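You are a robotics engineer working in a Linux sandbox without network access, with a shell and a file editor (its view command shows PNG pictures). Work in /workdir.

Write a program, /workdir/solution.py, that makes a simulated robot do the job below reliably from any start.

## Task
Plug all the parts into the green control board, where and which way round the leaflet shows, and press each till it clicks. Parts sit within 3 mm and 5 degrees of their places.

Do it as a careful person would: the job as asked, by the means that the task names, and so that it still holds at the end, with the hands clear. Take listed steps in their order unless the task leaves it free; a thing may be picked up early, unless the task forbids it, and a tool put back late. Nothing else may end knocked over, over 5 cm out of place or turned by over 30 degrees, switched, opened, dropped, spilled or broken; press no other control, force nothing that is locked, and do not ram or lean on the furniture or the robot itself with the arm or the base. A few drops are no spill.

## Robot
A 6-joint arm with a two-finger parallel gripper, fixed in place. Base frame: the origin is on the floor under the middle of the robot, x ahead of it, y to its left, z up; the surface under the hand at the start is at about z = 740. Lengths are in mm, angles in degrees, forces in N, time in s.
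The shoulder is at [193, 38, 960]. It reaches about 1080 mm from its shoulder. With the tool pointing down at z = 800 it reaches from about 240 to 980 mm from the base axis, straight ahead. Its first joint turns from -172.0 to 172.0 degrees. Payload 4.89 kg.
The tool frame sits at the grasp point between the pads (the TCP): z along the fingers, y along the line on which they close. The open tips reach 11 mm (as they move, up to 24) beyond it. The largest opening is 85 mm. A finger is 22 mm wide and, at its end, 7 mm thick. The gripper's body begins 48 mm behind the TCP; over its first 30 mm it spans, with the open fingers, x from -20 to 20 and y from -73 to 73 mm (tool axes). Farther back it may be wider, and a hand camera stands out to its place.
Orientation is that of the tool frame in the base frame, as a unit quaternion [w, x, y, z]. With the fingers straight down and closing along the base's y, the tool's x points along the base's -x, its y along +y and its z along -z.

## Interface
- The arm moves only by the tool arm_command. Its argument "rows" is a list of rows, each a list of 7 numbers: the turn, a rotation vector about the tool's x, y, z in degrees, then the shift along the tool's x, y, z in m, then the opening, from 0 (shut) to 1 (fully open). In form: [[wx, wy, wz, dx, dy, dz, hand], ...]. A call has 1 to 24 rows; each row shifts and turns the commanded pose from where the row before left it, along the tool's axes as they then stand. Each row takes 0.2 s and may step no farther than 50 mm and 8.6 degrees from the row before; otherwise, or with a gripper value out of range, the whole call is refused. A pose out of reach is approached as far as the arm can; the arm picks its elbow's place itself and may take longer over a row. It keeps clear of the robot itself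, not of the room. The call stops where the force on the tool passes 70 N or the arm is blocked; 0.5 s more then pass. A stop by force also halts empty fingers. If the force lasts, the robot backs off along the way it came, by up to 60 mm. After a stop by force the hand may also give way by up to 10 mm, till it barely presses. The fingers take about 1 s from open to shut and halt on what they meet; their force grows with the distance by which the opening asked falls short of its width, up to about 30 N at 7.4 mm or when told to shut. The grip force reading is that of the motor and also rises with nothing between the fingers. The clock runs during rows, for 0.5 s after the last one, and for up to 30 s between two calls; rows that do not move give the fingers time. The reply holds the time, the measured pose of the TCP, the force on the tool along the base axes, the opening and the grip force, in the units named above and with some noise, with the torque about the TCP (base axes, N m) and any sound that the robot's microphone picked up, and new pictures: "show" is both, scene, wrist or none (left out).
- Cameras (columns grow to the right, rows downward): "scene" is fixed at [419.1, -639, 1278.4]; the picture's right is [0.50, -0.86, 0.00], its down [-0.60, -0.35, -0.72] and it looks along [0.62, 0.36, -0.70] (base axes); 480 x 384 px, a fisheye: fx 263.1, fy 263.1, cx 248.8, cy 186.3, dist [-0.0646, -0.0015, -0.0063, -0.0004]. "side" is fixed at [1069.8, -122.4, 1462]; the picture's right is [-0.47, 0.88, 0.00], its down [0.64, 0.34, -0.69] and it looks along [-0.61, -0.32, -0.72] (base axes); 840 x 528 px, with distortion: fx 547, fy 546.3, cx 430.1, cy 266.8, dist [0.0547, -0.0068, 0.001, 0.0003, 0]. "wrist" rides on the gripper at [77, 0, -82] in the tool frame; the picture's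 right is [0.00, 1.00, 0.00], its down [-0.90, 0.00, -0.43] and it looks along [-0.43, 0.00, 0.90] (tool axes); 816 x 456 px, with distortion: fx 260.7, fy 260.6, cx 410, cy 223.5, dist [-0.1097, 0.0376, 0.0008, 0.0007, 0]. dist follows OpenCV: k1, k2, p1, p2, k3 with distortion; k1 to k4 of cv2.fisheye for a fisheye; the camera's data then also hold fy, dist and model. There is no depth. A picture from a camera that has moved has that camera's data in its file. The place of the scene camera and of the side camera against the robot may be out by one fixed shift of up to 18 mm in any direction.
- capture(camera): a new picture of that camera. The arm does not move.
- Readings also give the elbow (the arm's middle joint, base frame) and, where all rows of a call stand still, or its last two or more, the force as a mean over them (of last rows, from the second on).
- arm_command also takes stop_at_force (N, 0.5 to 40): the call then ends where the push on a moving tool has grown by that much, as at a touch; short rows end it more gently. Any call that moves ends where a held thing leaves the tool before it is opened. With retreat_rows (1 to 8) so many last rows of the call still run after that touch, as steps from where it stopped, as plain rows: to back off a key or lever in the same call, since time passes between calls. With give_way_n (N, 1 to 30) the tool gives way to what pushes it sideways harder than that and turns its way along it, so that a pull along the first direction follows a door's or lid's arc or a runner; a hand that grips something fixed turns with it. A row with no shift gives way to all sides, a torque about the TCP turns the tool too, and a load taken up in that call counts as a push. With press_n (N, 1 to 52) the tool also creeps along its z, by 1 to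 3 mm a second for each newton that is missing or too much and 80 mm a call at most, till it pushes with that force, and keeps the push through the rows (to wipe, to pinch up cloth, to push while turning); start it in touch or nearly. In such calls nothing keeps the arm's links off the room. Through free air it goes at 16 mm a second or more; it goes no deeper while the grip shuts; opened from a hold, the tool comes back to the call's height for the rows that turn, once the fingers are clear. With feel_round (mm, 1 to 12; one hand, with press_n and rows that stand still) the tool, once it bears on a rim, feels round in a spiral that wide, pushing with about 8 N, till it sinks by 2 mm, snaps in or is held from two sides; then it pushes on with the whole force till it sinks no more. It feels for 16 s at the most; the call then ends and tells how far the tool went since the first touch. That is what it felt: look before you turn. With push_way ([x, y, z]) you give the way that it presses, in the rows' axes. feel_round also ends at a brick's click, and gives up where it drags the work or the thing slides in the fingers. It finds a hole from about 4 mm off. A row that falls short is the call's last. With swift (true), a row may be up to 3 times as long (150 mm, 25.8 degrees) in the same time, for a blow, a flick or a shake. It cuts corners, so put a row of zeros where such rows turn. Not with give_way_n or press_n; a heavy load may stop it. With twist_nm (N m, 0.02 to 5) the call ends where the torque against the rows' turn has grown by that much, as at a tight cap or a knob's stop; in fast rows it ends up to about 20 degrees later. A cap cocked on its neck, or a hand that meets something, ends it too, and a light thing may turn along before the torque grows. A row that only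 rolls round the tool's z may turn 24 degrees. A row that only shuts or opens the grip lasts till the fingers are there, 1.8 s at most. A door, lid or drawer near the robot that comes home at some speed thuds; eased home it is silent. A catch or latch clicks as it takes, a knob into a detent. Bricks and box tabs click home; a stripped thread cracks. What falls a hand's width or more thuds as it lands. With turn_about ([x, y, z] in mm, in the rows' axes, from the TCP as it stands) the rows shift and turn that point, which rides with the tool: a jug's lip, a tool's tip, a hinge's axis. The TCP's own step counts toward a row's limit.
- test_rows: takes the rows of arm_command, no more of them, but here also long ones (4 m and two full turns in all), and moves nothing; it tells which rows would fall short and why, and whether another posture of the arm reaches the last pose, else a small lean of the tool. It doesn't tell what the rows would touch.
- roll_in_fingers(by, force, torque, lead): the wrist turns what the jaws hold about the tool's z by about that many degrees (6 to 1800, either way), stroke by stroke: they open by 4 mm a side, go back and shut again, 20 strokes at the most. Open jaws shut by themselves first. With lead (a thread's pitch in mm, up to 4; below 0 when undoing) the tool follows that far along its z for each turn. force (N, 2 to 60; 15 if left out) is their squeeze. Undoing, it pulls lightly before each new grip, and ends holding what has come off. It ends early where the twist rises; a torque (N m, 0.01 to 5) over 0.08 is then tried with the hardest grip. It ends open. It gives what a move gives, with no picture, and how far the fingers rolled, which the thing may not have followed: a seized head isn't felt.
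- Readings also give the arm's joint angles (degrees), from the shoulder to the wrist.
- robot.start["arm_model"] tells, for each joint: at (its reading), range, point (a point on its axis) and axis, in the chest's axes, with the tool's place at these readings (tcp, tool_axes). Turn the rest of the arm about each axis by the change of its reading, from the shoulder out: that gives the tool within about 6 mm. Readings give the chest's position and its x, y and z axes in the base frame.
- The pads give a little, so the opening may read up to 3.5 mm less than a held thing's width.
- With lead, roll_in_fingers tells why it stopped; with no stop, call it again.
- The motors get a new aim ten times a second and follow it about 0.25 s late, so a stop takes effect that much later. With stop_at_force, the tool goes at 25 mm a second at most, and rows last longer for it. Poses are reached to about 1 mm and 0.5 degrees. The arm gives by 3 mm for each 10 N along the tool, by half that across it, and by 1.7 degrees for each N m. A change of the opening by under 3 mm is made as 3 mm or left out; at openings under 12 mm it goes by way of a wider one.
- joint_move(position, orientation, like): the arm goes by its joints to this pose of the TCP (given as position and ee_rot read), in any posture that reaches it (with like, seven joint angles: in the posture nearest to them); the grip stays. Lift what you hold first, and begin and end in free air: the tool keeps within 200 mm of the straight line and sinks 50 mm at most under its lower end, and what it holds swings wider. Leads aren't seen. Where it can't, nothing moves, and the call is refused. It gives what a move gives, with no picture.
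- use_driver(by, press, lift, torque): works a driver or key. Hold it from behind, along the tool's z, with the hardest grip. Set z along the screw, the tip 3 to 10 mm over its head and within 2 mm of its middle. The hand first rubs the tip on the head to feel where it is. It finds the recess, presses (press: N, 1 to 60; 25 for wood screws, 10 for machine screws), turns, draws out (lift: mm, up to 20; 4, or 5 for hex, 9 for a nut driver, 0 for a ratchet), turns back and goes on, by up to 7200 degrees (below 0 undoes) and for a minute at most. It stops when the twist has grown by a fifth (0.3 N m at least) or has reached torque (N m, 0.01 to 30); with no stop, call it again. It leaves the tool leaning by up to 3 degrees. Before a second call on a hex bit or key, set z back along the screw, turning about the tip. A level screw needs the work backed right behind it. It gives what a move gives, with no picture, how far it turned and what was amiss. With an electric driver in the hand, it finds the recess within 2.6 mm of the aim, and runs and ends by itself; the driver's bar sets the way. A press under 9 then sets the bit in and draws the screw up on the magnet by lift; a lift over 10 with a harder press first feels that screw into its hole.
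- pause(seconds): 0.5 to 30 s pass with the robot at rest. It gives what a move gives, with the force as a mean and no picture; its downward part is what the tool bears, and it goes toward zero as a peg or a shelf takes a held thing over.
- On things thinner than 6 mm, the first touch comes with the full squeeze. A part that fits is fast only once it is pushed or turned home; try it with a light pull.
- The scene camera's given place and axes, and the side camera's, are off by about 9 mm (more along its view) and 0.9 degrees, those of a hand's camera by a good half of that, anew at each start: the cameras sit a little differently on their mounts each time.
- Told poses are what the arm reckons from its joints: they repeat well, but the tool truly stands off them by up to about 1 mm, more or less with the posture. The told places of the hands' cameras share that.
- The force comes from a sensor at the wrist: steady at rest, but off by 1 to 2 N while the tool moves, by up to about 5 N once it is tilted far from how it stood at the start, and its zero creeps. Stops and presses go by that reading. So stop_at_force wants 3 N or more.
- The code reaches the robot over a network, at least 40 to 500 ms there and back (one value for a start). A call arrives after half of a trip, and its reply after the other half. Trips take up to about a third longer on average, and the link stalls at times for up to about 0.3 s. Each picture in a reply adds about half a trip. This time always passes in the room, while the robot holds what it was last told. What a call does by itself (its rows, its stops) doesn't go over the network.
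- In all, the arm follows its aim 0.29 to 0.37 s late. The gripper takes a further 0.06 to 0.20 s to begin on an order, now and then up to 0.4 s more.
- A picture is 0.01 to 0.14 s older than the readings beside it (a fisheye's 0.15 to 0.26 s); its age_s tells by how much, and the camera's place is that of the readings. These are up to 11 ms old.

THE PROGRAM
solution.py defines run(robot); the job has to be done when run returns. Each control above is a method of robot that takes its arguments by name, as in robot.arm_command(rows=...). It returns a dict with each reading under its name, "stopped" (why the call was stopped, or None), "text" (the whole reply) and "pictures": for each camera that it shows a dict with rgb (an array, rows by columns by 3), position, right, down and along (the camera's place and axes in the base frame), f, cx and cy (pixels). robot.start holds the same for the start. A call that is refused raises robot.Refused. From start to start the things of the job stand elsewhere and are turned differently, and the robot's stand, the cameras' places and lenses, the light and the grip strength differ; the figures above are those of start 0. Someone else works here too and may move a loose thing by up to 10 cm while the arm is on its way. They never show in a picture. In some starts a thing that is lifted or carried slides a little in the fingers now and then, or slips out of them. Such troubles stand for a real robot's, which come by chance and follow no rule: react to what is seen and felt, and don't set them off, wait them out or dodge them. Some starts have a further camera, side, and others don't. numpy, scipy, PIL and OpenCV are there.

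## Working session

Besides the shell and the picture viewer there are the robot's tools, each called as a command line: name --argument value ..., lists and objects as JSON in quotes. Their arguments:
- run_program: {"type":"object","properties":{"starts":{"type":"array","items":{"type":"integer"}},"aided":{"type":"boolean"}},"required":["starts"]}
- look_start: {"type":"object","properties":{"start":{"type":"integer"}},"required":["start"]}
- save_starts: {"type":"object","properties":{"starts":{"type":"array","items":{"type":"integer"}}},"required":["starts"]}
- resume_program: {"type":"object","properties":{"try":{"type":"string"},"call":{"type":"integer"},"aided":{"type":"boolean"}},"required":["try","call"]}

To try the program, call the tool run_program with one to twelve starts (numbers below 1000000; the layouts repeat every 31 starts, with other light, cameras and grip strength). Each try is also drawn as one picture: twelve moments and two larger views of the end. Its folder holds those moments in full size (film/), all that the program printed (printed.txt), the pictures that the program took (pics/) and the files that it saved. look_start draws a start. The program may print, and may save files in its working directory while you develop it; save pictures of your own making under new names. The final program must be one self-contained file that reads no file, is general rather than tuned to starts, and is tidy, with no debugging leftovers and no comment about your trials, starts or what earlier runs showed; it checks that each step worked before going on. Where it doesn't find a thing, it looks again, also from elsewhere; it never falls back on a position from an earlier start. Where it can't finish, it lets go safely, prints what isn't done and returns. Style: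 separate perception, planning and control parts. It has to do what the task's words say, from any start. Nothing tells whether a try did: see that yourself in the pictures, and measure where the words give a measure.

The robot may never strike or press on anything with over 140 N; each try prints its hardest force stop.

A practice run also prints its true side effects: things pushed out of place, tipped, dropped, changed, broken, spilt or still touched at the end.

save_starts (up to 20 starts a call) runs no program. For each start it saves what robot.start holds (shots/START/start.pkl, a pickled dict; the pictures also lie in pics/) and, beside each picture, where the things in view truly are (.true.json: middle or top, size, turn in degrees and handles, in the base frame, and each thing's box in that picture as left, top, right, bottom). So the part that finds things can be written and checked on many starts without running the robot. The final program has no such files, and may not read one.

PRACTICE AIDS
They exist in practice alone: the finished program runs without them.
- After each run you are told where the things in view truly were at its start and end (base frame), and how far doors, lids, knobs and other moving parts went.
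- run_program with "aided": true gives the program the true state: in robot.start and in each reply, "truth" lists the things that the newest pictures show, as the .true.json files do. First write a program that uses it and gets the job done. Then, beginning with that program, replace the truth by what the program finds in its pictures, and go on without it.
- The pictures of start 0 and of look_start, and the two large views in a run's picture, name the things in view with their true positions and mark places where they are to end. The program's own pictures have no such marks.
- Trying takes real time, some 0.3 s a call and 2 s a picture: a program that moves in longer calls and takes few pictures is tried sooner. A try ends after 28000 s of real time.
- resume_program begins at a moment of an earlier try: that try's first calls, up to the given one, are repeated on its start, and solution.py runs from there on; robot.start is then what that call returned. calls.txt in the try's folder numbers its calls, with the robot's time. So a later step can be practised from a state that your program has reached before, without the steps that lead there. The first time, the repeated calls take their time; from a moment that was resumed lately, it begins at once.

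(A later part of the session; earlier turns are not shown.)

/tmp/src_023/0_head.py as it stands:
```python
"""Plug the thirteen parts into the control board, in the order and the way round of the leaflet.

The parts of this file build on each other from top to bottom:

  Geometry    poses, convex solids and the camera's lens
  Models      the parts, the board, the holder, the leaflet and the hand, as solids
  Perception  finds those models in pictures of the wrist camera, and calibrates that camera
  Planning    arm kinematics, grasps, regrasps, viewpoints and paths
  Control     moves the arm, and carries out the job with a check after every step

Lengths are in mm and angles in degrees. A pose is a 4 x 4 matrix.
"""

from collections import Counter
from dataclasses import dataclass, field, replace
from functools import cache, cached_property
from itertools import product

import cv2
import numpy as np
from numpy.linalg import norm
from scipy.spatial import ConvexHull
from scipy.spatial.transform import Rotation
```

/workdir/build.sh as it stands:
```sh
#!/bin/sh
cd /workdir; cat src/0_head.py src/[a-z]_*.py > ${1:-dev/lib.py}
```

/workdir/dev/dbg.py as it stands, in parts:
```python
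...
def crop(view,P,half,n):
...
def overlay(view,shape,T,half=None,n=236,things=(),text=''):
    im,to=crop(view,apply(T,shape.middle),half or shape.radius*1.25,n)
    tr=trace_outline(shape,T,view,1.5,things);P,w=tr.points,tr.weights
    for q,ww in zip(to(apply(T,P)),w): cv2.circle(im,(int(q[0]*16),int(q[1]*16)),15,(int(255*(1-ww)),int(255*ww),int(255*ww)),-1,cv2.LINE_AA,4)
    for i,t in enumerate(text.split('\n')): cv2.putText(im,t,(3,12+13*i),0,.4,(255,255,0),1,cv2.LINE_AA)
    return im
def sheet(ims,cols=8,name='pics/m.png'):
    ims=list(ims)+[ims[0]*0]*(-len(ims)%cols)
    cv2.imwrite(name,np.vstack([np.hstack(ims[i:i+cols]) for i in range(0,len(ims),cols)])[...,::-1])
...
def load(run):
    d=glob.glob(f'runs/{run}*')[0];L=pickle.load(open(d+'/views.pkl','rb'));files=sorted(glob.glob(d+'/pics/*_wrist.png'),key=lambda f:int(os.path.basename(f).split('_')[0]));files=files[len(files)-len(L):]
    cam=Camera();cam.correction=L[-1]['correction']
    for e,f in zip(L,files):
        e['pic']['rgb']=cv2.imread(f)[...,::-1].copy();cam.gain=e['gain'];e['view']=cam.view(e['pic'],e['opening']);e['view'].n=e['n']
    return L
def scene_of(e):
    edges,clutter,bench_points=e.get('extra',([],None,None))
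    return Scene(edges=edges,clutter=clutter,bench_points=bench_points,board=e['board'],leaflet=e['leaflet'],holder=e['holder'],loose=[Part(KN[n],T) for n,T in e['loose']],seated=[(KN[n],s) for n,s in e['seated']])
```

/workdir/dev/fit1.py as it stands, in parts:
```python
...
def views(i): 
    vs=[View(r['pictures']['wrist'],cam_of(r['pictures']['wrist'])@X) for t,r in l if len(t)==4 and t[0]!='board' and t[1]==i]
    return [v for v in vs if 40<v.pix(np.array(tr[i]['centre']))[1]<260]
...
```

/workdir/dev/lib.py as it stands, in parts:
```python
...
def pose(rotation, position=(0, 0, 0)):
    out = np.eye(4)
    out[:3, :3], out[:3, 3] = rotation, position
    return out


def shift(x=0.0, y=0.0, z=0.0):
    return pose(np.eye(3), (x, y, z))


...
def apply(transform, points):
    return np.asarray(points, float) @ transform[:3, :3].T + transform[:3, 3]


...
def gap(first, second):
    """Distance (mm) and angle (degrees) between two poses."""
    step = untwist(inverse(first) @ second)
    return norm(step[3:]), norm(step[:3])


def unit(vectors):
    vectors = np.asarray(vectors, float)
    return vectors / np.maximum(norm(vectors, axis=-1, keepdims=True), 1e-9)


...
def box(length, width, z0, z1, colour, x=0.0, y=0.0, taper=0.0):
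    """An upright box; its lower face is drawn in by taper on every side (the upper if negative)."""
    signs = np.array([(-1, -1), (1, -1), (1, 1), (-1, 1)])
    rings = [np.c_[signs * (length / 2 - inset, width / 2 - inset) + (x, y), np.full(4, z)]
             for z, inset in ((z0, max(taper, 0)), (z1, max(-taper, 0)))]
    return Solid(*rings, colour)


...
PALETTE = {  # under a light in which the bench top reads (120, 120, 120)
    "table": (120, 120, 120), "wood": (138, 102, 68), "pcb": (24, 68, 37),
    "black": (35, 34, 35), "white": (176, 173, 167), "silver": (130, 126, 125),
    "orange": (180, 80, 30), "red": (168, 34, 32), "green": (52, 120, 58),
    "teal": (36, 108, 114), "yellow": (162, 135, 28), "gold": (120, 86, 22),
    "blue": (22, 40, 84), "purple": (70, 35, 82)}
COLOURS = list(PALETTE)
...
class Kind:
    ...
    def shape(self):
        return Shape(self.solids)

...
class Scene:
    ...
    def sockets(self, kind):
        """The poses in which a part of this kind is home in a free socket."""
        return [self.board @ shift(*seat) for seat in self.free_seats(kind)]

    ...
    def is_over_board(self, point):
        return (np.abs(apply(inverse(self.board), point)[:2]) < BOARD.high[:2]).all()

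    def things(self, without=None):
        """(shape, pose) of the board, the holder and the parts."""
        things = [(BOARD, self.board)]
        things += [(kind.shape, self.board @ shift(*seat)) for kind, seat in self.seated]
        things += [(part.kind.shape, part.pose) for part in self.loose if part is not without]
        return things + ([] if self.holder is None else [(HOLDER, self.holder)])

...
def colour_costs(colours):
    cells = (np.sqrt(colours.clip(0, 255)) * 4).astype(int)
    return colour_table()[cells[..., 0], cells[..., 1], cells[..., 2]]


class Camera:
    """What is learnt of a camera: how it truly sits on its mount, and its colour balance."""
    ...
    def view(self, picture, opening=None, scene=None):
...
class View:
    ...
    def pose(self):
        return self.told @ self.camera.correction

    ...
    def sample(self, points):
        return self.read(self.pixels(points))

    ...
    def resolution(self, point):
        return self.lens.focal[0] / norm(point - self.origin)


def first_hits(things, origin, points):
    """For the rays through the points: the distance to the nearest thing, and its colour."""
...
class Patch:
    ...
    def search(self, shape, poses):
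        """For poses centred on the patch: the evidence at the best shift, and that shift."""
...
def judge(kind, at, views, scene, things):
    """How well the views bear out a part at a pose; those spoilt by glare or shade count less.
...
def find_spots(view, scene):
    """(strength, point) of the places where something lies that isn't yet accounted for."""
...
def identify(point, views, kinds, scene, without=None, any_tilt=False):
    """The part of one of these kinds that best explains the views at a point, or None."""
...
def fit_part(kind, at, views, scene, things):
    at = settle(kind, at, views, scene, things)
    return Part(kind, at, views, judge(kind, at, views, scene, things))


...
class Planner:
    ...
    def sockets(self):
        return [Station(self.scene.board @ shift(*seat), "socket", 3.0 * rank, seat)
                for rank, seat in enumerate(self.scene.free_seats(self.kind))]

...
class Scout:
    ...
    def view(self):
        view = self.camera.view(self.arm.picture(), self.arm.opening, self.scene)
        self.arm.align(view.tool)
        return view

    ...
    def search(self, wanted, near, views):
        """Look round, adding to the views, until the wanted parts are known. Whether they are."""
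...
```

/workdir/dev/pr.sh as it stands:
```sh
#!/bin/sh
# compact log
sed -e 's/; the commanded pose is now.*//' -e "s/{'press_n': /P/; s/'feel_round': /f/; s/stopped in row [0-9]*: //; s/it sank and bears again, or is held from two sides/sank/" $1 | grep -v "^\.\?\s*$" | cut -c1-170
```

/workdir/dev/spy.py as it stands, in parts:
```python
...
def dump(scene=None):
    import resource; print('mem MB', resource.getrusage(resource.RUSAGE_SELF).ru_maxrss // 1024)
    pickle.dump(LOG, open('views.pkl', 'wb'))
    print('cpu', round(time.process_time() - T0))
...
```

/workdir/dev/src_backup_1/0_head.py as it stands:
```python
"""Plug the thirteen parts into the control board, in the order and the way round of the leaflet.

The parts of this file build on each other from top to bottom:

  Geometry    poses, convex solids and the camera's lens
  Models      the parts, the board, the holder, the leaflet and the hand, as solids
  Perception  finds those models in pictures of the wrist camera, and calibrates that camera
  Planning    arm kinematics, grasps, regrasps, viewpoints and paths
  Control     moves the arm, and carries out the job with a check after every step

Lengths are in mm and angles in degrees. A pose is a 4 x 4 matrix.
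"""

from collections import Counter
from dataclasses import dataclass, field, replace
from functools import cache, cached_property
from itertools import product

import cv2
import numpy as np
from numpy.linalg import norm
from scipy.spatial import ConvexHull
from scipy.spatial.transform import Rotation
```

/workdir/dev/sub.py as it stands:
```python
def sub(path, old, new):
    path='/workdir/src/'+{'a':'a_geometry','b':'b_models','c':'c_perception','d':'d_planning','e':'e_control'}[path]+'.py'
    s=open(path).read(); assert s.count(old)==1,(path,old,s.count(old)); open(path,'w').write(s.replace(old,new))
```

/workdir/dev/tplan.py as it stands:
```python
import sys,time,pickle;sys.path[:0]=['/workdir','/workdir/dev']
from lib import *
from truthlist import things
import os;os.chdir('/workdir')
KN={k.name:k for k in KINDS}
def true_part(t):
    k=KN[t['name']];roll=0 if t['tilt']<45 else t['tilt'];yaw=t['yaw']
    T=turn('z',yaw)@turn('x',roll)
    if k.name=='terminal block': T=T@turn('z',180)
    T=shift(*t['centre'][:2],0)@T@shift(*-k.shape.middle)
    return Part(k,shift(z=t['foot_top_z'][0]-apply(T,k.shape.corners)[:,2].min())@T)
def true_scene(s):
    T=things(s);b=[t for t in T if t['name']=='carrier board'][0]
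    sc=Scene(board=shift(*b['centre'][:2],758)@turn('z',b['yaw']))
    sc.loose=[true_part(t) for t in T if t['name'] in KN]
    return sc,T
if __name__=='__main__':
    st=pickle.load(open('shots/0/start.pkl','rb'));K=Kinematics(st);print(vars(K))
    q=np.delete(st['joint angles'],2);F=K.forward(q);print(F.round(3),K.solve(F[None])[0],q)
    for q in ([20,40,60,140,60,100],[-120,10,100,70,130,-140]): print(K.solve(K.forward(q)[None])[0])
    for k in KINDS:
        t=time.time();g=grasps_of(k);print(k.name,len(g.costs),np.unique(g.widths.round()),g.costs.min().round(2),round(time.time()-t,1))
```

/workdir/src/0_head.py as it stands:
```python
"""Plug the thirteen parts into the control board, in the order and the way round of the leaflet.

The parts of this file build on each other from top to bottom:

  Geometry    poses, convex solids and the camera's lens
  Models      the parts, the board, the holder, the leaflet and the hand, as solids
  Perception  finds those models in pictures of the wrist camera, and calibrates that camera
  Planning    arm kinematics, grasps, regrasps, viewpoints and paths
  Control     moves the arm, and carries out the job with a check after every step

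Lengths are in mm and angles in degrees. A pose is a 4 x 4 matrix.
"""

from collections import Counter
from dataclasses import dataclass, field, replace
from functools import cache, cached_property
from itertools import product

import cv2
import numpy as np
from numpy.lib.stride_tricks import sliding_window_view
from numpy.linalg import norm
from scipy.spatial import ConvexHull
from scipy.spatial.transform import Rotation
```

```bash
cd /workdir; dev/pr.sh runs/026_start40/printed.txt | sed -n 14,70p;  dev/pr.sh runs/026_start44/printed.txt | sed -n 14,50p
```

```text
  v14 found motor driver [ 433.57 -402.47  750.68] [ev 568 c 0.67 o 0.58 q 0.39 s 378]
== processor module call 30 t 96.3 loose 13 cpu 36
  v16 study processor module [ev 1887 c 0.52 o 0.59 q 0.31 s 1162] up [ 0. -0.  1.] moved 0.25 0.00
  v16 plan processor module socket [19.7] [0.43] [0.3] lean 0.00 then 0.00 tips 8.47
  v17 confirm [-0.   -0.   -0.18  0.34 -0.06  0.  ] [ev 1679 c 0.50 o 0.54 q 0.27 s 925]
  v17 touch 8.47 None
  v17 grip 19.70 19.70 [0.6, -0.2, 0.2] [ 0.08 -0.08  0.05 -0.08  0.26 -0.56]
  v19 in hand 0.00 [0. 0. 0.] 0.57098776 down [0. 0. 1.]
  v19 board [-0.02 -0.04  0.11  0.  ] 6
  v19 enter [ 0.13 -0.35  3.01]
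   #55 t150.1 P10.0} heard=snap went=None F=[-0.3, 4.4, 9.6] w=19.7 :: None
   (click hidden)
   #56 t152.1 P20.0} heard=None went=None F=[-2.1, 6.6, 19.4] w=19.7 :: None
   #57 t154.1 P32.0} heard=None went=None F=[-4.5, 9.3, 31.2] w=19.7 :: None
  v19 pressed processor module False part in seat frame [-0.11  0.08 -0.07  0.4  -0.7  -1.39]
  v21 study processor module [ev 1741 c 0.49 o 0.49 q 0.24 s 920] up [ 0. -0.  1.] moved 0.65 0.00
  v22 study processor module [ev 1819 c 0.49 o 0.51 q 0.25 s 951] up [0.01 0.02 1.  ] moved 0.70 0.00
  v23 study processor module [ev 1514 c 0.49 o 0.43 q 0.21 s 691] up [ 0.   -0.02  1.  ] moved 0.70 0.00
  v24 board [ 0.    0.02 -0.17  0.  ] 5
  v56 study processor module [ev 1934 c 0.56 o 0.51 q 0.29 s 1210] up [ 0.   -0.04  1.  ] moved 1.02 0.00
  v57 study processor module [ev 1767 c 0.54 o 0.48 q 0.26 s 964] up [ 0.   -0.04  1.  ] moved 0.93 0.00
  v58 study processor module [ev 1307 c 0.50 o 0.44 q 0.22 s 580] up [-0.    0.02  1.  ] moved 0.93 0.00
  v60 study radio module [ev 1578 c 0.76 o 0.76 q 0.57 s 1423] up [0. 1. 0.] moved 0.57 0.00
  v62 study relay [ev 1778 c 0.78 o 0.71 q 0.56 s 1761] up [-0.  1.  0.] moved 1.21 0.00
  v62 found motor driver [ 444.88 -482.1   750.68] [ev 377 c 0.73 o 0.60 q 0.44 s 232]
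  v64 study relay [ev 1653 c 0.72 o 0.76 q 0.55 s 1654] up [-0.  1.  0.] moved 0.46 0.00
  v66 study speed knob [ev 1421 c 0.80 o 0.82 q 0.66 s 2196] up [-0. -0.  1.] moved 0.39 0.91
  v66 gone motor driver [ 414.08 -528.59  750.68]
  v68 study terminal block [ev 1536 c 0.68 o 0.66 q 0.45 s 1458] up [ 0.    1.   -0.01] moved 0.54 0.00
  v70 study blade fuse [ev 1097 c 0.77 o 0.85 q 0.65 s 1504] up [-0.  1.  0.] moved 0.70 0.00
  v72 study buzzer [ev 791 c 0.78 o 0.74 q 0.58 s 1047] up [-0.  0.  1.] moved 0.41 0.91
  v74 study terminal block [ev 1605 c 0.70 o 0.83 q 0.58 s 1985] up [ 0.    1.   -0.01] moved 0.61 0.00
  v76 study distance sensor [ev 4465 c 0.88 o 0.86 q 0.76 s 5344] up [ 0.  1. -0.] moved 0.06 0.00
  v78 study display module [ev 1843 c 0.61 o 0.76 q 0.47 s 1389] up [0. 0. 1.] moved 0.36 0.00
  v80 study motor driver [ev 446 c 0.72 o 0.71 q 0.51 s 484] up [ 0. -0.  1.] moved 0.27 0.00
  v81 board [0.02 0.03 0.1  0.  ] 9
  v113 study processor module [ev 1595 c 0.52 o 0.45 q 0.24 s 833] up [-0.   -0.05  1.  ] moved 1.26 0.00
  v114 study processor module [ev 1603 c 0.51 o 0.43 q 0.22 s 769] up [-0.   -0.16  0.99] moved 2.23 0.00
  v115 study processor module [ev 1642 c 0.52 o 0.47 q 0.24 s 856] up [ 0.   -0.03  1.  ] moved 0.70 0.00
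  v116 board [-0.05 -0.08 -0.11  0.  ] 5
  v148 study processor module [ev 1749 c 0.54 o 0.39 q 0.21 s 826] up [0.01 0.1  0.99] moved 1.16 0.00
  v149 study processor module [ev 1770 c 0.53 o 0.45 q 0.24 s 931] up [ 0.   -0.01  1.  ] moved 0.37 0.00
  v150 study processor module [ev 976 c 0.47 o 0.38 q 0.18 s 408] up [-0.01 -0.03  1.  ] moved 1.73 0.00
  v151 board [0.03 0.09 0.18 0.  ] 11
  v183 study processor module [ev 1921 c 0.50 o 0.50 q 0.25 s 954] up [-0.01  0.07  1.  ] moved 1.08 0.00
  v184 study processor module [ev 1852 c 0.49 o 0.49 q 0.24 s 990] up [ 0.01 -0.    1.  ] moved 0.33 0.00
  v185 study processor module [ev 1600 c 0.49 o 0.45 q 0.22 s 778] up [ 0.01 -0.01  1.  ] moved 0.36 0.00
processor module: it wasn't found
GAVE UP
mem MB 569
cpu 504
DONE 0
  v11 found display module [331.81 830.28 750.19] [ev 449 c 0.70 o 0.82 q 0.57 s 490]
  v11 found processor module [244.06 842.45 750.04] [ev 2208 c 0.54 o 0.62 q 0.34 s 1353]
  v12 found blade fuse [471.62 445.19 743.24] [ev 801 c 0.60 o 0.79 q 0.48 s 809]
  v12 found motor driver [533.63 433.38 751.39] [ev 514 c 0.67 o 0.68 q 0.46 s 398]
== processor module call 26 t 82.0 loose 15 cpu 32
  v14 study processor module [ev 2412 c 0.51 o 0.62 q 0.32 s 1532] up [ 0. -0.  1.] moved 0.32 0.00
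  v14 gone buzzer [182.51 819.37 750.25]
  v14 plan processor module socket [19.7] [0.43] [0.3] lean 0.00 then 0.00 tips 8.47
  v15 confirm [-0.    0.   -0.54 -0.47  0.14  0.  ] [ev 266 c 0.30 o 0.53 q 0.16 s 112]
  v15 touch 8.47 None
  v15 grip 19.60 19.70 [0.0, -0.2, 0.1] [ 0.04  0.11 -0.32  0.31  0.34 -0.45]
  v17 in hand 0.00 [0. 0. 0.] 0.5646567 down [-0.  0.  1.]
  v17 board [-0.01  0.14  0.16  0.  ] 7
  v17 enter [-0.26 -0.08  3.89]
   #51 t134.3 P10.0} heard=None went=None F=[-1.5, -1.4, 9.0] w=19.6 :: None
   #52 t136.2 P20.0} heard=snap went=None F=[-3.6, -4.4, 20.6] w=19.6 :: None
   (click hidden)
   #53 t138.2 P32.0} heard=None went=None F=[-5.6, -6.9, 32.2] w=19.6 :: None
  v17 pressed processor module False part in seat frame [ 0.    0.11 -0.24 -0.35 -0.19 -0.61]
  v19 study processor module [ev 1961 c 0.51 o 0.51 q 0.26 s 1086] up [ 0.02 -0.09  1.  ] moved 1.73 0.00
  v20 study processor module [ev 1873 c 0.51 o 0.54 q 0.27 s 1097] up [0.01 0.03 1.  ] moved 0.40 0.00
  v21 study processor module [ev 1587 c 0.49 o 0.52 q 0.25 s 862] up [0.01 0.02 1.  ] moved 0.18 0.00
  v22 board [-0.04 -0.2   0.02  0.  ] 12
  v54 study processor module [ev 1891 c 0.55 o 0.52 q 0.29 s 1238] up [-0.01 -0.01  1.  ] moved 0.65 0.00
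  v55 study processor module [ev 1635 c 0.54 o 0.52 q 0.28 s 1020] up [-0.01  0.01  1.  ] moved 0.25 0.00
  v56 study processor module [ev 896 c 0.49 o 0.43 q 0.21 s 369] up [ 0.03 -0.16  0.99] moved 2.48 0.00
  v58 study speed knob [ev 1311 c 0.74 o 0.85 q 0.63 s 1911] up [-0.  0.  1.] moved 0.44 0.90
  v60 study relay [ev 1880 c 0.79 o 0.80 q 0.64 s 2066] up [0. 1. 0.] moved 0.24 0.00
  v62 study distance sensor [ev 4146 c 0.81 o 0.90 q 0.73 s 4816] up [ 0.  1. -0.] moved 0.34 0.00
  v64 study buzzer [ev 697 c 0.79 o 0.75 q 0.59 s 983] up [-0. -0.  1.] moved 0.04 0.91
  v66 study radio module [ev 1875 c 0.82 o 0.65 q 0.53 s 1758] up [0. 1. 0.] moved 0.61 0.00
  v68 study terminal block [ev 1603 c 0.71 o 0.70 q 0.50 s 1754] up [ 0.    1.   -0.01] moved 0.49 0.00
  v70 study terminal block [ev 1574 c 0.70 o 0.79 q 0.55 s 1886] up [-0.    1.   -0.01] moved 0.40 0.00
  v72 study relay [ev 1829 c 0.76 o 0.76 q 0.58 s 1859] up [-0.  1.  0.] moved 0.32 0.00
  v74 study motor driver [ev 521 c 0.70 o 0.73 q 0.51 s 544] up [0. 0. 1.] moved 0.12 0.00
  v76 study radio module [ev -938 c 0.08 o 0.25 q 0.02 s 24] up [-0.39  0.   -0.92] moved 40.11 0.00
  v78 study display module [ev 2800 c 0.76 o 0.87 q 0.66 s 3083] up [0. 0. 1.] moved 0.26 0.00
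```

```bash
cd /workdir; cat > dev/t43.py <<'E'
from dbg import *
k=KN['processor module'];ims=[]
def show(v,T,things,n=300):
    P=apply(T,k.shape.middle);half=k.shape.radius*1.05
    im,to=crop(v,P,half,n);o=overlay(v,k.shape,T,half,n,things)
    al=unit(P-v.origin);r=v.pose[:3,0];r=unit(r-al*(r@al));d=np.cross(al,r)
    g=(np.arange(n)+.5-n/2)*2*half/n;u,w=np.meshgrid(g,g);pts=P+u[...,None]*r+w[...,None]*d
    dep,col=first_hits([(k.shape,T)],v.origin,pts.reshape(-1,3));c,_=v.sample(pts)
    cost=colour_costs(c).reshape(-1,len(COLOURS))[np.arange(n*n),col]
    m=np.where(np.isfinite(dep),255-cost*50,40).reshape(n,n).astype(np.uint8)
    ren=np.array(list(PALETTE.values()))[col].reshape(n,n,3);ren=((ren/255.)**.75*255).astype(np.uint8)
    for ci in np.unique(col[np.isfinite(dep)]):
        s=(col==ci)&np.isfinite(dep);print('  ',COLOURS[ci],s.sum(),'cost %.2f'%cost[s].mean(),np.median(c.reshape(-1,3)[s],0))
    return [im,o,ren,np.dstack([m]*3)]
for run,i,j in (('026_start40',16,17),('026_start40',56,None),('026_start44',14,15),('026_start44',19,None)):
    L=load(run);sc=scene_of(L[j or i])
    if j: p=[p for p in sc.loose if p.kind is k][0];T=p.pose;things=sc.things(p)
    else:
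        sc.loose=[p for p in sc.loose if p.kind is not k];things=sc.things();T=sc.sockets(k)[0]
    print(run,i,judge(k,T,[L[i]['view']],sc,things));ims+=show(L[i]['view'],T,things)
sheet(ims,4)
E
python3 dev/t43.py
```

```text
026_start40 16 Verdict(evidence=np.float64(1534.137939453125), colour=np.float64(0.4838477075099945), outline=np.float64(0.5701029051301536), score=np.float64(880.8115164106234), witnesses=1, convincing=np.True_)
   black 8870 cost 3.17 [48.44 42.62 40.67]
   white 278 cost 2.82 [131.98 135.25 142.19]
   silver 3660 cost 0.85 [142.2  129.25 125.85]
   blue 13689 cost 2.65 [37.97 46.51 76.37]
026_start40 56 Verdict(evidence=np.float64(1584.685461088293), colour=np.float64(0.5866970419883728), outline=np.float64(0.4375401512321922), score=np.float64(963.5010815625909), witnesses=1, convincing=np.False_)
   black 23379 cost 2.07 [22.48 23.52 24.59]
   white 308 cost 3.31 [ 94.6   95.09 103.73]
   silver 2959 cost 1.42 [137.63 126.22 122.34]
   blue 9525 cost 2.19 [24.51 36.75 70.32]
026_start44 14 Verdict(evidence=np.float64(2490.9912109375), colour=np.float64(0.5095725059509277), outline=np.float64(0.6679830956148756), score=np.float64(1754.1269835767216), witnesses=1, convincing=np.True_)
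   black 19175 cost 2.74 [31.15 30.85 35.21]
   white 330 cost 2.87 [102.38 104.46 110.73]
   silver 2984 cost 1.76 [187.62 179.57 170.15]
   blue 11717 cost 2.14 [23.58 41.94 78.23]
026_start44 19 Verdict(evidence=np.float64(1630.3577986066457), colour=np.float64(0.4723696708679199), outline=np.float64(0.41729624444265817), score=np.float64(751.7842223279437), witnesses=1, convincing=np.False_)
   black 8953 cost 3.42 [49.7  46.88 46.65]
   white 350 cost 2.68 [110.45 111.96 120.67]
   silver 2611 cost 2.14 [160.94 153.   145.16]
   blue 14833 cost 2.27 [35.95 44.25 72.84]
```

View /workdir/pics/m.png

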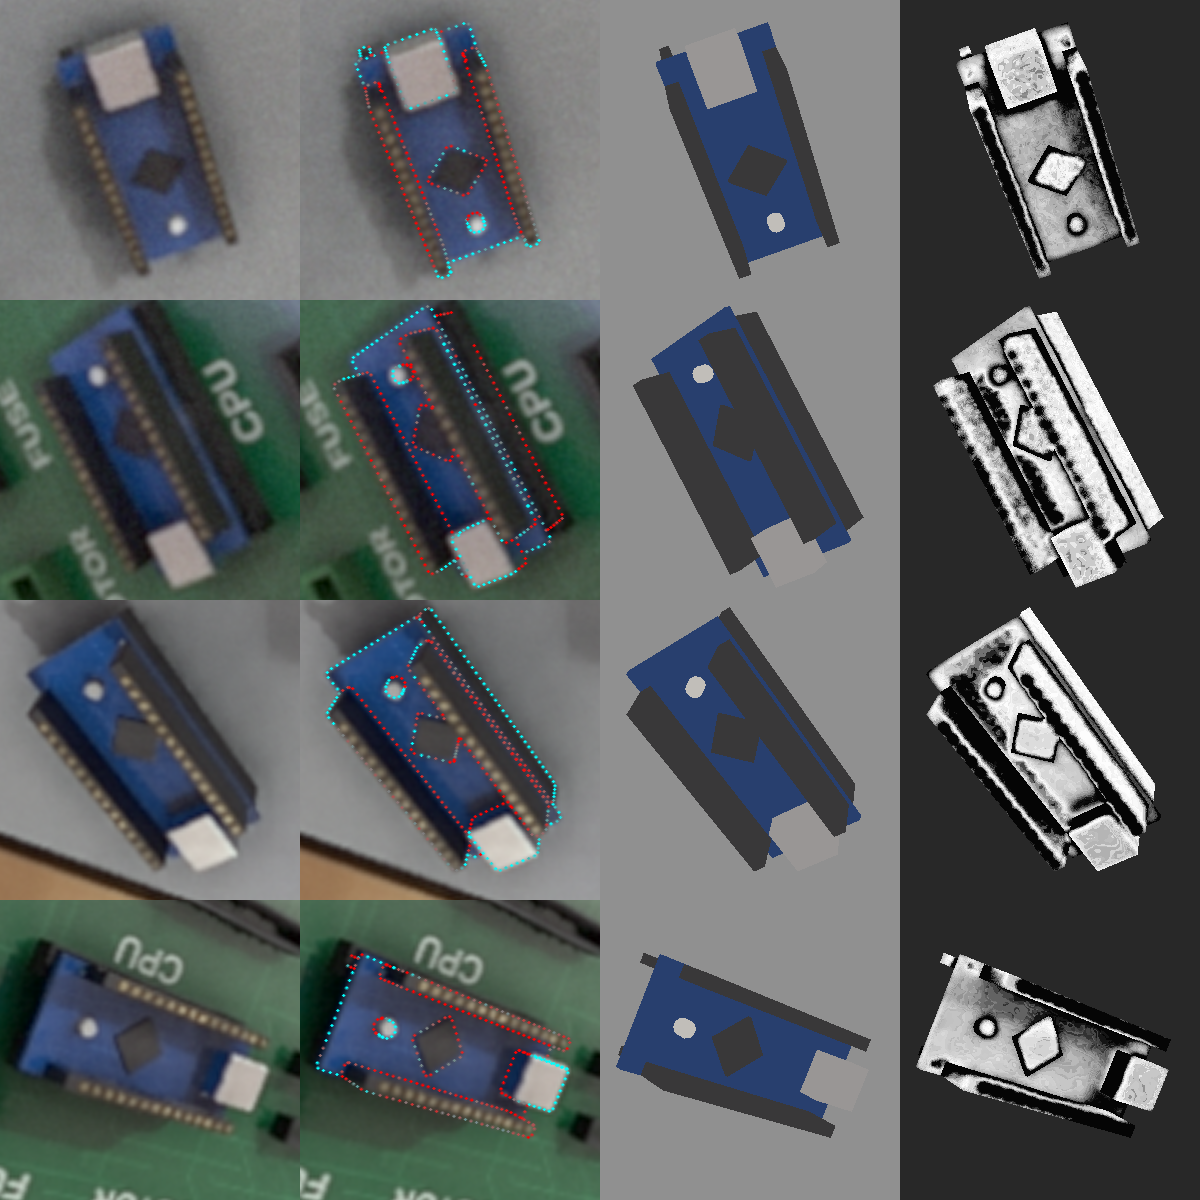

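```bash
cd /workdir; ls -d runs/*/views.pkl | tr '\n' ' '; grep -h "study processor" runs/01[78]*/printed.txt runs/02[135]*/printed.txt | sed 's/.*\[ev/ev/' | awk '{print $2,$4,$6,$8,$12,$13,$14,$15}' | sort -k4 -n | head -50
cat > dev/t44.py <<'E'
from dbg import *
k=KN['processor module']
for run in sys.argv[1:]:
    L=load(run);i0=[i for i,e in enumerate(L) if 'study' in e['who']][0]
    sc=scene_of(L[i0]);true=[p for p in sc.loose if p.kind is k]
    true=min(true,key=lambda p:norm(p.middle-(L[i0]['view'].origin+145*L[i0]['view'].pose[:3,2])))
    others=[p for p in sc.loose];sc.loose=[]
    V=[e['view'] for e in L[:i0]];done=[];res=[]
    for v in V[2:]:
        for s,p in find_spots(v,sc)+[(1,apply(sc.sockets(k)[0],k.shape.middle))]:
            if v.resolution(p)<.85 or any(norm(p-q)<20 for q in done): continue
            done.append(p);part=identify(p,V,[k],sc)
            if part and part.verdict.evidence>180:
                near=min(others,key=lambda o:norm(o.middle-part.middle))
                res.append((round(float(part.verdict.quality),2),int(part.verdict.evidence),near.kind.name[:5] if norm(near.middle-part.middle)<25 else 'board' if sc.is_over_board(part.middle) else '-'))
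    print(run,sorted(res,reverse=True)[:7],flush=True)
E
(python3 dev/t44.py 021_start55 021_start56 021_start57 021_start58 021_start59 021_start60 & python3 dev/t44.py 025_start33 025_start35 025_start38 025_start40 025_start42 026_start44; wait) 2>&1 | tail -14
```

```text
runs/014_start0/views.pkl runs/014_start1/views.pkl runs/014_start3/views.pkl runs/014_start5/views.pkl runs/015_start0/views.pkl runs/015_start10/views.pkl runs/015_start3/views.pkl runs/015_start5/views.pkl runs/016_start33/views.pkl runs/016_start35/views.pkl runs/016_start37/views.pkl runs/016_start38/views.pkl runs/016_start58/views.pkl runs/016_start59/views.pkl runs/017_start40/views.pkl runs/017_start42/views.pkl runs/017_start43/views.pkl runs/017_start44/views.pkl runs/017_start45/views.pkl runs/017_start46/views.pkl runs/018_start47/views.pkl runs/018_start48/views.pkl runs/018_start49/views.pkl runs/018_start50/views.pkl runs/018_start51/views.pkl runs/018_start52/views.pkl runs/021_start53/views.pkl runs/021_start54/views.pkl runs/021_start55/views.pkl runs/021_start56/views.pkl runs/021_start57/views.pkl runs/021_start60/views.pkl runs/021_start61/views.pkl runs/022_start0/views.pkl runs/022_start1/views.pkl runs/022_start2/views.pkl runs/022_start3/views.pkl runs/022_start5/views.pkl runs/022_start8/views.pkl runs/023_start0/views.pkl runs/023_start1/views.pkl runs/023_start2/views.pkl runs/023_start3/views.pkl runs/023_start5/views.pkl runs/023_start8/views.pkl runs/024_start1/views.pkl runs/024_start3/views.pkl runs/025_start33/views.pkl runs/025_start35/views.pkl runs/025_start37/views.pkl runs/025_start38/views.pkl runs/025_start40/views.pkl runs/025_start42/views.pkl runs/026_start40/views.pkl runs/026_start44/views.pkl -4082 0.14 0.03 0.00 [ 0. 1. -0.01]
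-4098 0.14 0.00 0.00 [-0. 0. 1.] moved
-1975 0.27 0.34 0.09 [ 0.01 -0.21 0.98]
1139 0.44 0.42 0.18 [-0. -0.02 1. ]
1174 0.49 0.43 0.21 [-0.01 0.03 1. ]
1227 0.38 0.54 0.21 [-0.04 -0.05 1. ]
1328 0.47 0.47 0.22 [-0.01 -0.01 1. ]
1386 0.43 0.52 0.22 [-0.01 -0.05 1. ]
1466 0.48 0.46 0.22 [0. 0.1 0.99] moved
1613 0.45 0.52 0.23 [0. 0. 1.] moved
1954 0.46 0.51 0.23 [0. 0. 1.] moved
2038 0.47 0.49 0.23 [0. 0. 1.] moved
1413 0.48 0.49 0.24 [-0. 0.02 1. ]
1775 0.48 0.50 0.24 [-0. 0. 1.] moved
1908 0.50 0.49 0.24 [ 0. -0. 1.]
1992 0.50 0.48 0.24 [0. 0. 1.] moved
2032 0.50 0.48 0.24 [0. 0. 1.] moved
2034 0.50 0.48 0.24 [-0. -0. 1.] moved
2279 0.53 0.45 0.24 [-0. 0. 1.] moved
1278 0.44 0.57 0.25 [-0.01 -0. 1. ]
1726 0.46 0.55 0.25 [-0. -0.04 1. ]
1823 0.47 0.52 0.25 [ 0. -0. 1.]
1893 0.48 0.52 0.25 [0. 0. 1.] moved
1949 0.48 0.53 0.25 [-0. -0. 1.] moved
1969 0.48 0.52 0.25 [0. 0. 1.] moved
2035 0.50 0.49 0.25 [-0. 0. 1.] moved
1405 0.42 0.61 0.26 [-0.16 0.05 0.99] moved
1574 0.52 0.51 0.26 [-0.01 -0.01 1. ]
1582 0.48 0.54 0.26 [ 0. -0.01 1.
1728 0.44 0.59 0.26 [ 0. -0. 1.]
1973 0.49 0.53 0.26 [ 0. -0. 1.]
1975 0.48 0.53 0.26 [0. 0. 1.] moved
2005 0.49 0.53 0.26 [-0. -0. 1.] moved
2088 0.49 0.54 0.26 [-0. 0. 1.] moved
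2230 0.51 0.51 0.26 [-0. 0. 1.] moved
2260 0.53 0.50 0.26 [ 0. -0. 1.]
2289 0.51 0.51 0.26 [-0. 0. 1.] moved
1744 0.47 0.57 0.27 [-0. -0. 1.] moved
1767 0.48 0.57 0.27 [0. 0. 1.] moved
1876 0.52 0.55 0.28 [ 0.01 -0.03 1.
1962 0.52 0.54 0.28 [-0. 0. 1.] moved
1963 0.51 0.56 0.28 [-0.15 0.07 0.99] moved
1980 0.48 0.59 0.28 [-0. -0. 1.] moved
2177 0.49 0.58 0.28 [0. 0. 1.] moved
2258 0.53 0.54 0.28 [-0. 0. 1.] moved
2289 0.52 0.54 0.28 [ 0. -0. 1.]
2350 0.53 0.53 0.28 [ 0. -0. 1.]
2595 0.54 0.52 0.28 [0. 0. 1.] moved
1740 0.47 0.62 0.29 [-0.16 0.05 0.99] moved
1952 0.50 0.59 0.29 [-0. 0. 1.] moved
021_start56 [(0.32, 1777, 'proce'), (0.27, 1167, 'proce'), (0.19, 378, 'displ'), (0.18, 457, 'displ'), (0.13, 1993, '-'), (0.11, 799, 'buzze')]
025_start35 [(0.3, 2301, 'proce'), (0.25, 1781, 'proce'), (0.23, 420, 'displ'), (0.22, 1366, 'displ'), (0.19, 635, '-'), (0.16, 1535, 'displ'), (0.14, 1652, 'proce')]
021_start57 [(0.19, 2118, 'proce'), (0.19, 2113, 'proce')]
Traceback (most recent call last):
  File "/workdir/dev/t44.py", line 4, in <module>
    L=load(run);i0=[i for i,e in enumerate(L) if 'study' in e['who']][0]
  File "/workdir/dev/dbg.py", line 27, in load
    d=glob.glob(f'runs/{run}*')[0];L=pickle.load(open(d+'/views.pkl','rb'));files=sorted(glob.glob(d+'/pics/*_wrist.png'),key=lambda f:int(os.path.basename(f).split('_')[0]));files=files[len(files)-len(L):]
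      ~~~~~~~~~~~~~~~~~~~~~~~~~^^^
IndexError: list index out of range
025_start38 [(0.38, 2278, 'proce'), (0.38, 2278, 'proce'), (0.25, 488, 'radio'), (0.2, 1031, 'displ'), (0.17, 2897, '-'), (0.16, 2036, '-'), (0.16, 1024, 'displ')]
025_start40 [(0.35, 2195, 'proce'), (0.35, 2195, 'proce'), (0.14, 870, 'displ'), (0.14, 813, 'displ'), (0.13, 1139, 'proce')]
025_start42 [(0.28, 1582, 'proce'), (0.23, 449, 'displ')]
026_start44 [(0.34, 2211, 'proce'), (0.34, 2207, 'proce'), (0.2, 716, 'displ'), (0.2, 715, 'displ')]
```

```bash
cd /workdir; python3 - <<'E'
import re,glob,collections,numpy as np
D=collections.defaultdict(list)
for f in sorted(glob.glob('runs/01[78]*/printed.txt')+glob.glob('runs/02[1-6]*/printed.txt')):
    last=None
    for l in open(f):
        m=re.search(r'study (.*) \[ev (-?\d+) c (\S+) o (\S+) q (\S+) s .*up \[(.*)\]',l)
        if m: last=m
        m2=re.search(r' plan (.*?) (socket|bench|pocket)',l)
        if m2 and last and last[1]==m2[1]:
            up=np.array(last[6].split(),float);a=np.abs(up).argmax();key=('xyz'[a]+('+' if up[a]>0 else '-') if a==2 else 'xyz'[a]) if abs(up[a])>.9 else 'tilt'
            D[last[1],key].append((float(last[5]),int(last[2])));last=None
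for k,v in sorted(D.items()):
    v=np.array(v);print(k,len(v),'q',np.percentile(v[:,0],(0,10,50)).round(2),'ev',np.percentile(v[:,1],(0,10,50)).round())
E
```

```text
('blade fuse', 'tilt') 1 q [0.43 0.43 0.43] ev [792. 792. 792.]
('blade fuse', 'y') 40 q [0.47 0.57 0.64] ev [ 754.  933. 1056.]
('buzzer', 'tilt') 5 q [0.3  0.36 0.47] ev [ 880.  942. 1221.]
('buzzer', 'y') 5 q [0.54 0.56 0.58] ev [ 952.  974. 1050.]
('buzzer', 'z+') 20 q [0.51 0.54 0.64] ev [627. 661. 978.]
('buzzer', 'z-') 6 q [0.46 0.48 0.69] ev [1205. 1208. 1232.]
('display module', 'y') 6 q [0.59 0.61 0.64] ev [2274. 2359. 2728.]
('display module', 'z+') 24 q [0.41 0.46 0.59] ev [1634. 1836. 3136.]
('display module', 'z-') 4 q [0.39 0.41 0.46] ev [ 812. 1548. 3456.]
('distance sensor', 'tilt') 1 q [0.65 0.65 0.65] ev [2579. 2579. 2579.]
('distance sensor', 'x') 1 q [0.51 0.51 0.51] ev [227. 227. 227.]
('distance sensor', 'y') 27 q [0.34 0.42 0.64] ev [1139. 1559. 3731.]
('distance sensor', 'z+') 1 q [0.52 0.52 0.52] ev [188. 188. 188.]
('distance sensor', 'z-') 2 q [0.42 0.42 0.42] ev [198. 203. 222.]
('motor driver', 'tilt') 1 q [0.41 0.41 0.41] ev [618. 618. 618.]
('motor driver', 'x') 4 q [0.36 0.37 0.41] ev [543. 554. 644.]
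('motor driver', 'y') 2 q [0.53 0.53 0.55] ev [1179. 1188. 1222.]
('motor driver', 'z+') 53 q [0.31 0.38 0.49] ev [387. 414. 531.]
('motor driver', 'z-') 2 q [0.44 0.44 0.45] ev [1490. 1512. 1601.]
('processor module', 'tilt') 1 q [0.53 0.53 0.53] ev [2824. 2824. 2824.]
('processor module', 'y') 9 q [0.5  0.52 0.58] ev [2523. 2640. 2821.]
('processor module', 'z+') 36 q [0.23 0.26 0.31] ev [ 825. 1717. 2146.]
('processor module', 'z-') 6 q [0.44 0.44 0.48] ev [2490. 2700. 2961.]
('radio module', 'y') 37 q [0.49 0.52 0.6 ] ev [1569. 1734. 1982.]
('radio module', 'z+') 25 q [0.32 0.32 0.37] ev [ 441.  823. 1182.]
('radio module', 'z-') 6 q [0.25 0.28 0.41] ev [1132. 1212. 1638.]
('relay', 'tilt') 1 q [0.58 0.58 0.58] ev [1677. 1677. 1677.]
('relay', 'x') 5 q [0.45 0.46 0.56] ev [1190. 1232. 1303.]
('relay', 'y') 57 q [0.47 0.54 0.6 ] ev [1427. 1589. 1755.]
('relay', 'z+') 6 q [0.46 0.52 0.63] ev [1149. 1346. 1596.]
('relay', 'z-') 2 q [0.33 0.33 0.35] ev [ 890.  918. 1032.]
('speed knob', 'y') 5 q [0.49 0.5  0.54] ev [1250. 1278. 1333.]
('speed knob', 'z+') 34 q [0.51 0.59 0.63] ev [1213. 1229. 1330.]
('terminal block', 'x') 7 q [0.41 0.43 0.51] ev [ 993.  993. 1007.]
('terminal block', 'y') 69 q [0.39 0.49 0.55] ev [1314. 1485. 1556.]
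('terminal block', 'z+') 5 q [0.44 0.45 0.51] ev [675. 748. 983.]
('terminal block', 'z-') 3 q [0.4  0.4  0.41] ev [1144. 1146. 1155.]
```

```bash
cd /workdir; cat > dev/t45.py <<'E'
from dbg import *
S=[]
for run in ['017_start40','017_start43','017_start45','018_start47','018_start49','018_start50','018_start52','021_start53','021_start55','021_start56','021_start57','021_start60','021_start61','025_start35','025_start38']:
    d=f'runs/{run}';L=pickle.load(open(d+'/views.pkl','rb'));files=sorted(glob.glob(d+'/pics/*_wrist.png'),key=lambda f:int(os.path.basename(f).split('_')[0]));files=files[len(files)-len(L):]
    def ref(i): return (files[i],L[i]['pic'],L[i]['opening'],L[i]['gain'],L[-1]['correction'])
    for i,e in enumerate(L):
        if 'confirm' in e['who'] and 'pick' in e['who']:
            P=np.array(e['pic']['position']);n,T=min(e['loose'],key=lambda x:norm(x[1][:3,3]-P-100*np.array(e['pic']['along'])))
            if n in('processor module','radio module','display module') and 'study' in L[i-1]['who'] and 'study' in L[i-2]['who']:
                S.append((run,n,'bench' if T[2,2]>.9 else 'side',T,[ref(i-2),ref(i-1)],{k:x for k,x in e.items() if k!='pic'}))
    if 'inspect' in L[-2]['who']:
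        e=L[-2]
        for n,s in e['seated']:
            if n in('processor module','radio module','display module'):
                S.append((run,n,'seat',e['board']@shift(*s),[ref(len(L)-3),ref(len(L)-2)],{k:x for k,x in e.items() if k!='pic'}))
pickle.dump(S,open('dev/headers.pkl','wb'));import collections;print(collections.Counter((s[1],s[2]) for s in S))
E
python3 dev/t45.py
cat > dev/t46.py <<'E'
from dbg import *
import collections,lib
def mk(r):
    f,pic,op,gain,cor=r;cam=Camera();cam.correction=cor;cam.gain=gain;return cam.view(dict(pic,rgb=cv2.imread(f)[...,::-1].copy()),op)
S=pickle.load(open('dev/headers.pkl','rb'));R=collections.defaultdict(list);ims=[]
for run,n,where,T,refs,e in S:
    k=KN[n];sc=scene_of(e);sc.loose=[p for p in sc.loose if norm(p.pose[:3,3]-T[:3,3])>1];sc.seated=[s for s in sc.seated if s[0] is not k]
    V=[mk(r) for r in refs];things=sc.things()
    p=fit_part(k,T,V,sc,things);v=p.verdict;R[n,where].append((v.quality,v.colour,v.outline,v.evidence,*gap(T,p.pose)))
    if len(R[n,where])<=2 and where!='side': ims+=[overlay(x,k.shape,p.pose,things=things,n=200) for x in V]
for k,v in sorted(R.items()):
    v=np.array(v);print(k,len(v),'qmin %.2f'%v[:,0].min(),np.median(v,0))
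sheet(ims,6)
E
time python3 dev/t46.py
```

```text
Counter({('radio module', 'side'): 20, ('display module', 'bench'): 16, ('processor module', 'seat'): 15, ('radio module', 'seat'): 15, ('display module', 'seat'): 15, ('processor module', 'bench'): 14, ('radio module', 'bench'): 7, ('processor module', 'side'): 5, ('display module', 'side'): 2})
('display module', 'bench') 16 qmin 0.52 [   0.6     0.73    0.81 3101.62    0.      0.  ]
('display module', 'seat') 15 qmin 0.28 [  0.37   0.51   0.76 773.35   0.57   1.06]
('display module', 'side') 2 qmin 0.51 [   0.6     0.76    0.78 3350.33    0.      0.  ]
('processor module', 'bench') 14 qmin 0.20 [   0.31    0.53    0.62 2336.67    0.01    0.01]
('processor module', 'seat') 15 qmin 0.13 [  0.18   0.46   0.4  783.63   3.04  11.73]
('processor module', 'side') 5 qmin 0.46 [   0.53    0.76    0.68 2941.83    0.      0.01]
('radio module', 'bench') 7 qmin 0.32 [   0.34    0.53    0.67 1129.79    0.      0.  ]
('radio module', 'seat') 15 qmin 0.18 [  0.28   0.56   0.52 702.31   0.67   2.35]
('radio module', 'side') 20 qmin 0.10 [   0.61    0.81    0.74 1933.23    0.      0.  ]
real	0m30.370s
user	0m38.587s
sys	0m0.288s
```

View /workdir/pics/m.png

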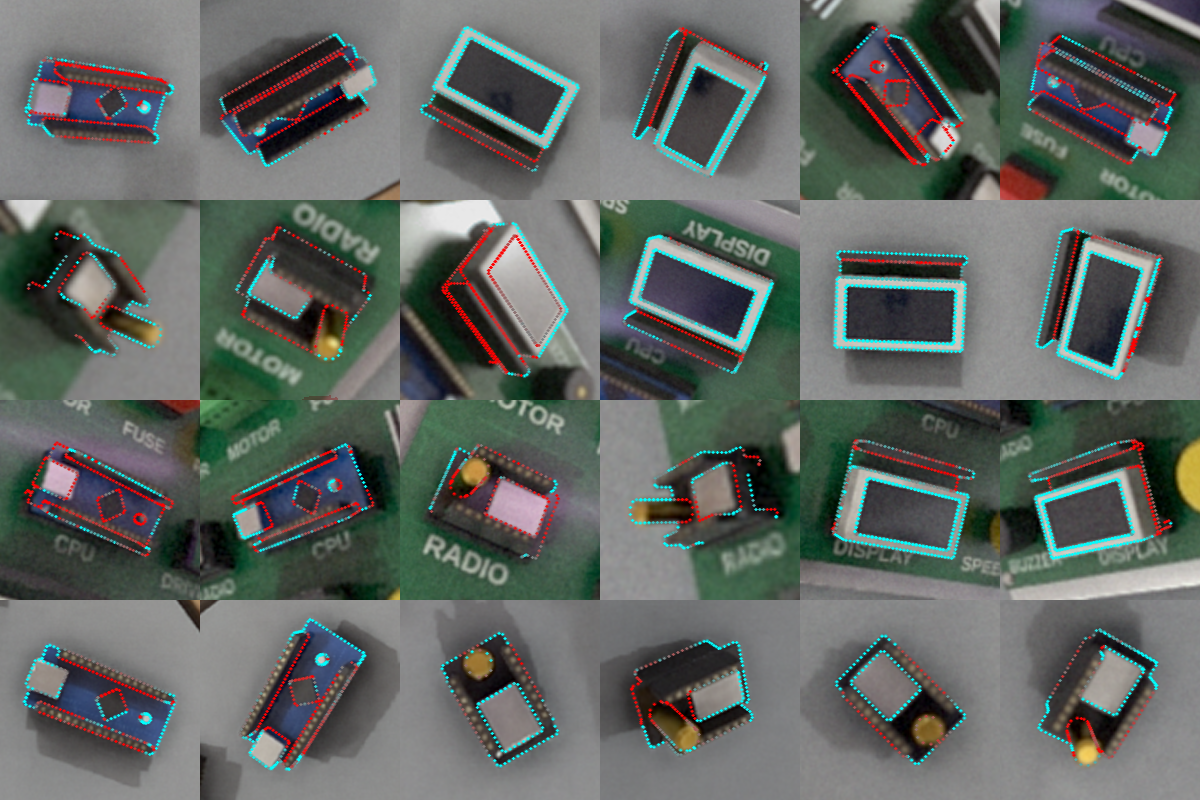

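```bash
cd /workdir; python3 - <<'E'
import sys; sys.path.insert(0,'/workdir/dev')
from sub import sub
sub('b','''"blue": (22, 40, 84), "purple": (70, 35, 82)}''','''"blue": (22, 40, 84), "purple": (70, 35, 82), "header": (42, 40, 39)}''')
sub('b','''box(37.8, 2.4, 10.1, 18.3, "black", y=y)''','''box(37.8, 2.4, 10.1, 18.3, "header", y=y)''')
sub('b','''box(21.8, 2.2, 10.1, 18, "black", y=y)''','''box(21.8, 2.2, 10.1, 18, "header", y=y)''')
sub('b','''box(39.6, 2.4, 10.1, 18.3, "black", y=13.6)''','''box(39.6, 2.4, 10.1, 18.3, "header", y=13.6)''')
sub('c','''          "white": (0.45, 0.2)}  # spread of the log of the brightness, downward and upward
''','''          "white": (0.45, 0.2), "header": (1.4, 0.6)}  # spread of the log brightness, down and up
MOTTLE = {"header": 8.0}  # more spread of the tint: a header's pins are gold on black
''')
sub('c','''        misfit = norm(tint - shade[..., None] * own_tint, axis=-1) / (2.0 + 0.03 * level)
''','''        misfit = norm(tint - shade[..., None] * own_tint, axis=-1)
        misfit /= 2.0 + 0.03 * level + MOTTLE.get(name, 0)
''')
sub('c','''    telling = [i for i, name in enumerate(COLOURS) if name not in ("silver", "white", "pcb")]
''','''    telling = [name not in ("silver", "white", "pcb", "header") for name in COLOURS]
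''')
E
./build.sh; python3 dev/t46.py
```

```text
('display module', 'bench') 16 qmin 0.54 [   0.62    0.75    0.82 3215.42    0.01    0.01]
('display module', 'seat') 15 qmin 0.34 [  0.39   0.55   0.76 937.6    0.58   1.13]
('display module', 'side') 2 qmin 0.51 [   0.63    0.79    0.79 3491.59    0.      0.02]
('processor module', 'bench') 14 qmin 0.35 [   0.47    0.71    0.67 3239.22    0.06    0.06]
('processor module', 'seat') 15 qmin 0.27 [   0.37    0.66    0.58 2227.04    0.45    0.66]
('processor module', 'side') 5 qmin 0.46 [   0.58    0.82    0.69 3144.68    0.02    0.03]
('radio module', 'bench') 7 qmin 0.44 [   0.47    0.66    0.71 1558.79    0.05    0.11]
('radio module', 'seat') 15 qmin 0.26 [   0.41    0.71    0.59 1177.11    0.71    1.23]
('radio module', 'side') 20 qmin 0.10 [   0.67    0.87    0.77 2107.26    0.04    0.06]
```

```bash
cd /workdir; (python3 dev/t44.py 021_start55 021_start56 021_start57 021_start60 021_start61 018_start50 > /tmp/a.txt & python3 dev/t44.py 025_start33 025_start35 025_start38 025_start40 025_start42 026_start44 > /tmp/b.txt; wait); cat /tmp/a.txt /tmp/b.txt; grep -l "take_stock\|find_spots" dev/t*.py
```

```text
021_start55 [(0.53, 3391, 'proce'), (0.5, 3117, 'proce'), (0.24, 1382, 'displ'), (0.23, 1312, 'displ'), (0.2, 684, 'radio'), (0.16, 3807, '-'), (0.13, 900, 'proce')]
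021_start56 [(0.44, 2591, 'proce'), (0.39, 1841, 'proce'), (0.23, 1044, 'displ'), (0.21, 870, 'displ'), (0.2, 1138, 'displ'), (0.16, 496, 'radio'), (0.15, 182, 'radio')]
021_start57 [(0.37, 2861, 'proce'), (0.37, 2860, 'proce'), (0.29, 653, 'displ'), (0.28, 678, 'displ'), (0.23, 325, 'radio'), (0.15, 1107, '-'), (0.15, 1031, '-')]
021_start60 [(0.39, 2800, 'proce'), (0.39, 2795, 'proce'), (0.24, 1867, 'displ'), (0.24, 1860, 'displ'), (0.2, 1777, 'displ'), (0.2, 1725, 'radio'), (0.2, 1632, 'radio')]
021_start61 [(0.54, 3396, 'proce'), (0.54, 3394, 'proce'), (0.27, 354, 'radio'), (0.24, 1630, 'displ'), (0.24, 394, 'radio'), (0.22, 1973, 'proce'), (0.18, 1638, 'displ')]
018_start50 [(0.5, 3140, 'proce'), (0.5, 3140, 'proce'), (0.24, 680, 'displ'), (0.19, 401, 'radio'), (0.18, 644, 'motor'), (0.18, 489, 'displ'), (0.15, 953, 'buzze')]
025_start33 [(0.47, 2861, 'proce'), (0.25, 1883, 'displ'), (0.24, 1879, 'displ'), (0.24, 923, 'radio'), (0.16, 2784, '-'), (0.14, 3198, '-'), (0.09, 3048, '-')]
025_start35 [(0.45, 3283, 'proce'), (0.4, 2596, 'proce'), (0.38, 2604, 'proce'), (0.33, 1109, 'displ'), (0.22, 1935, 'displ'), (0.16, 1953, 'displ'), (0.14, 1430, 'radio')]
025_start38 [(0.56, 3304, 'proce'), (0.56, 3304, 'proce'), (0.29, 839, 'radio'), (0.24, 1443, 'displ'), (0.24, 1441, 'displ'), (0.18, 3021, '-'), (0.18, 2418, '-')]
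025_start40 [(0.48, 3062, 'proce'), (0.48, 3057, 'proce'), (0.17, 1252, 'displ'), (0.16, 1361, 'displ'), (0.14, 1889, 'proce'), (0.14, 670, 'radio'), (0.13, 1185, 'proce')]
dev/t25.py
dev/t34.py
dev/t42.py
dev/t44.py
dev/t5.pybash: 10857 Killed                     python3 dev/t44.py 025_start33 025_start35 025_start38 025_start40 025_start42 026_start44 > /tmp/b.txt
```

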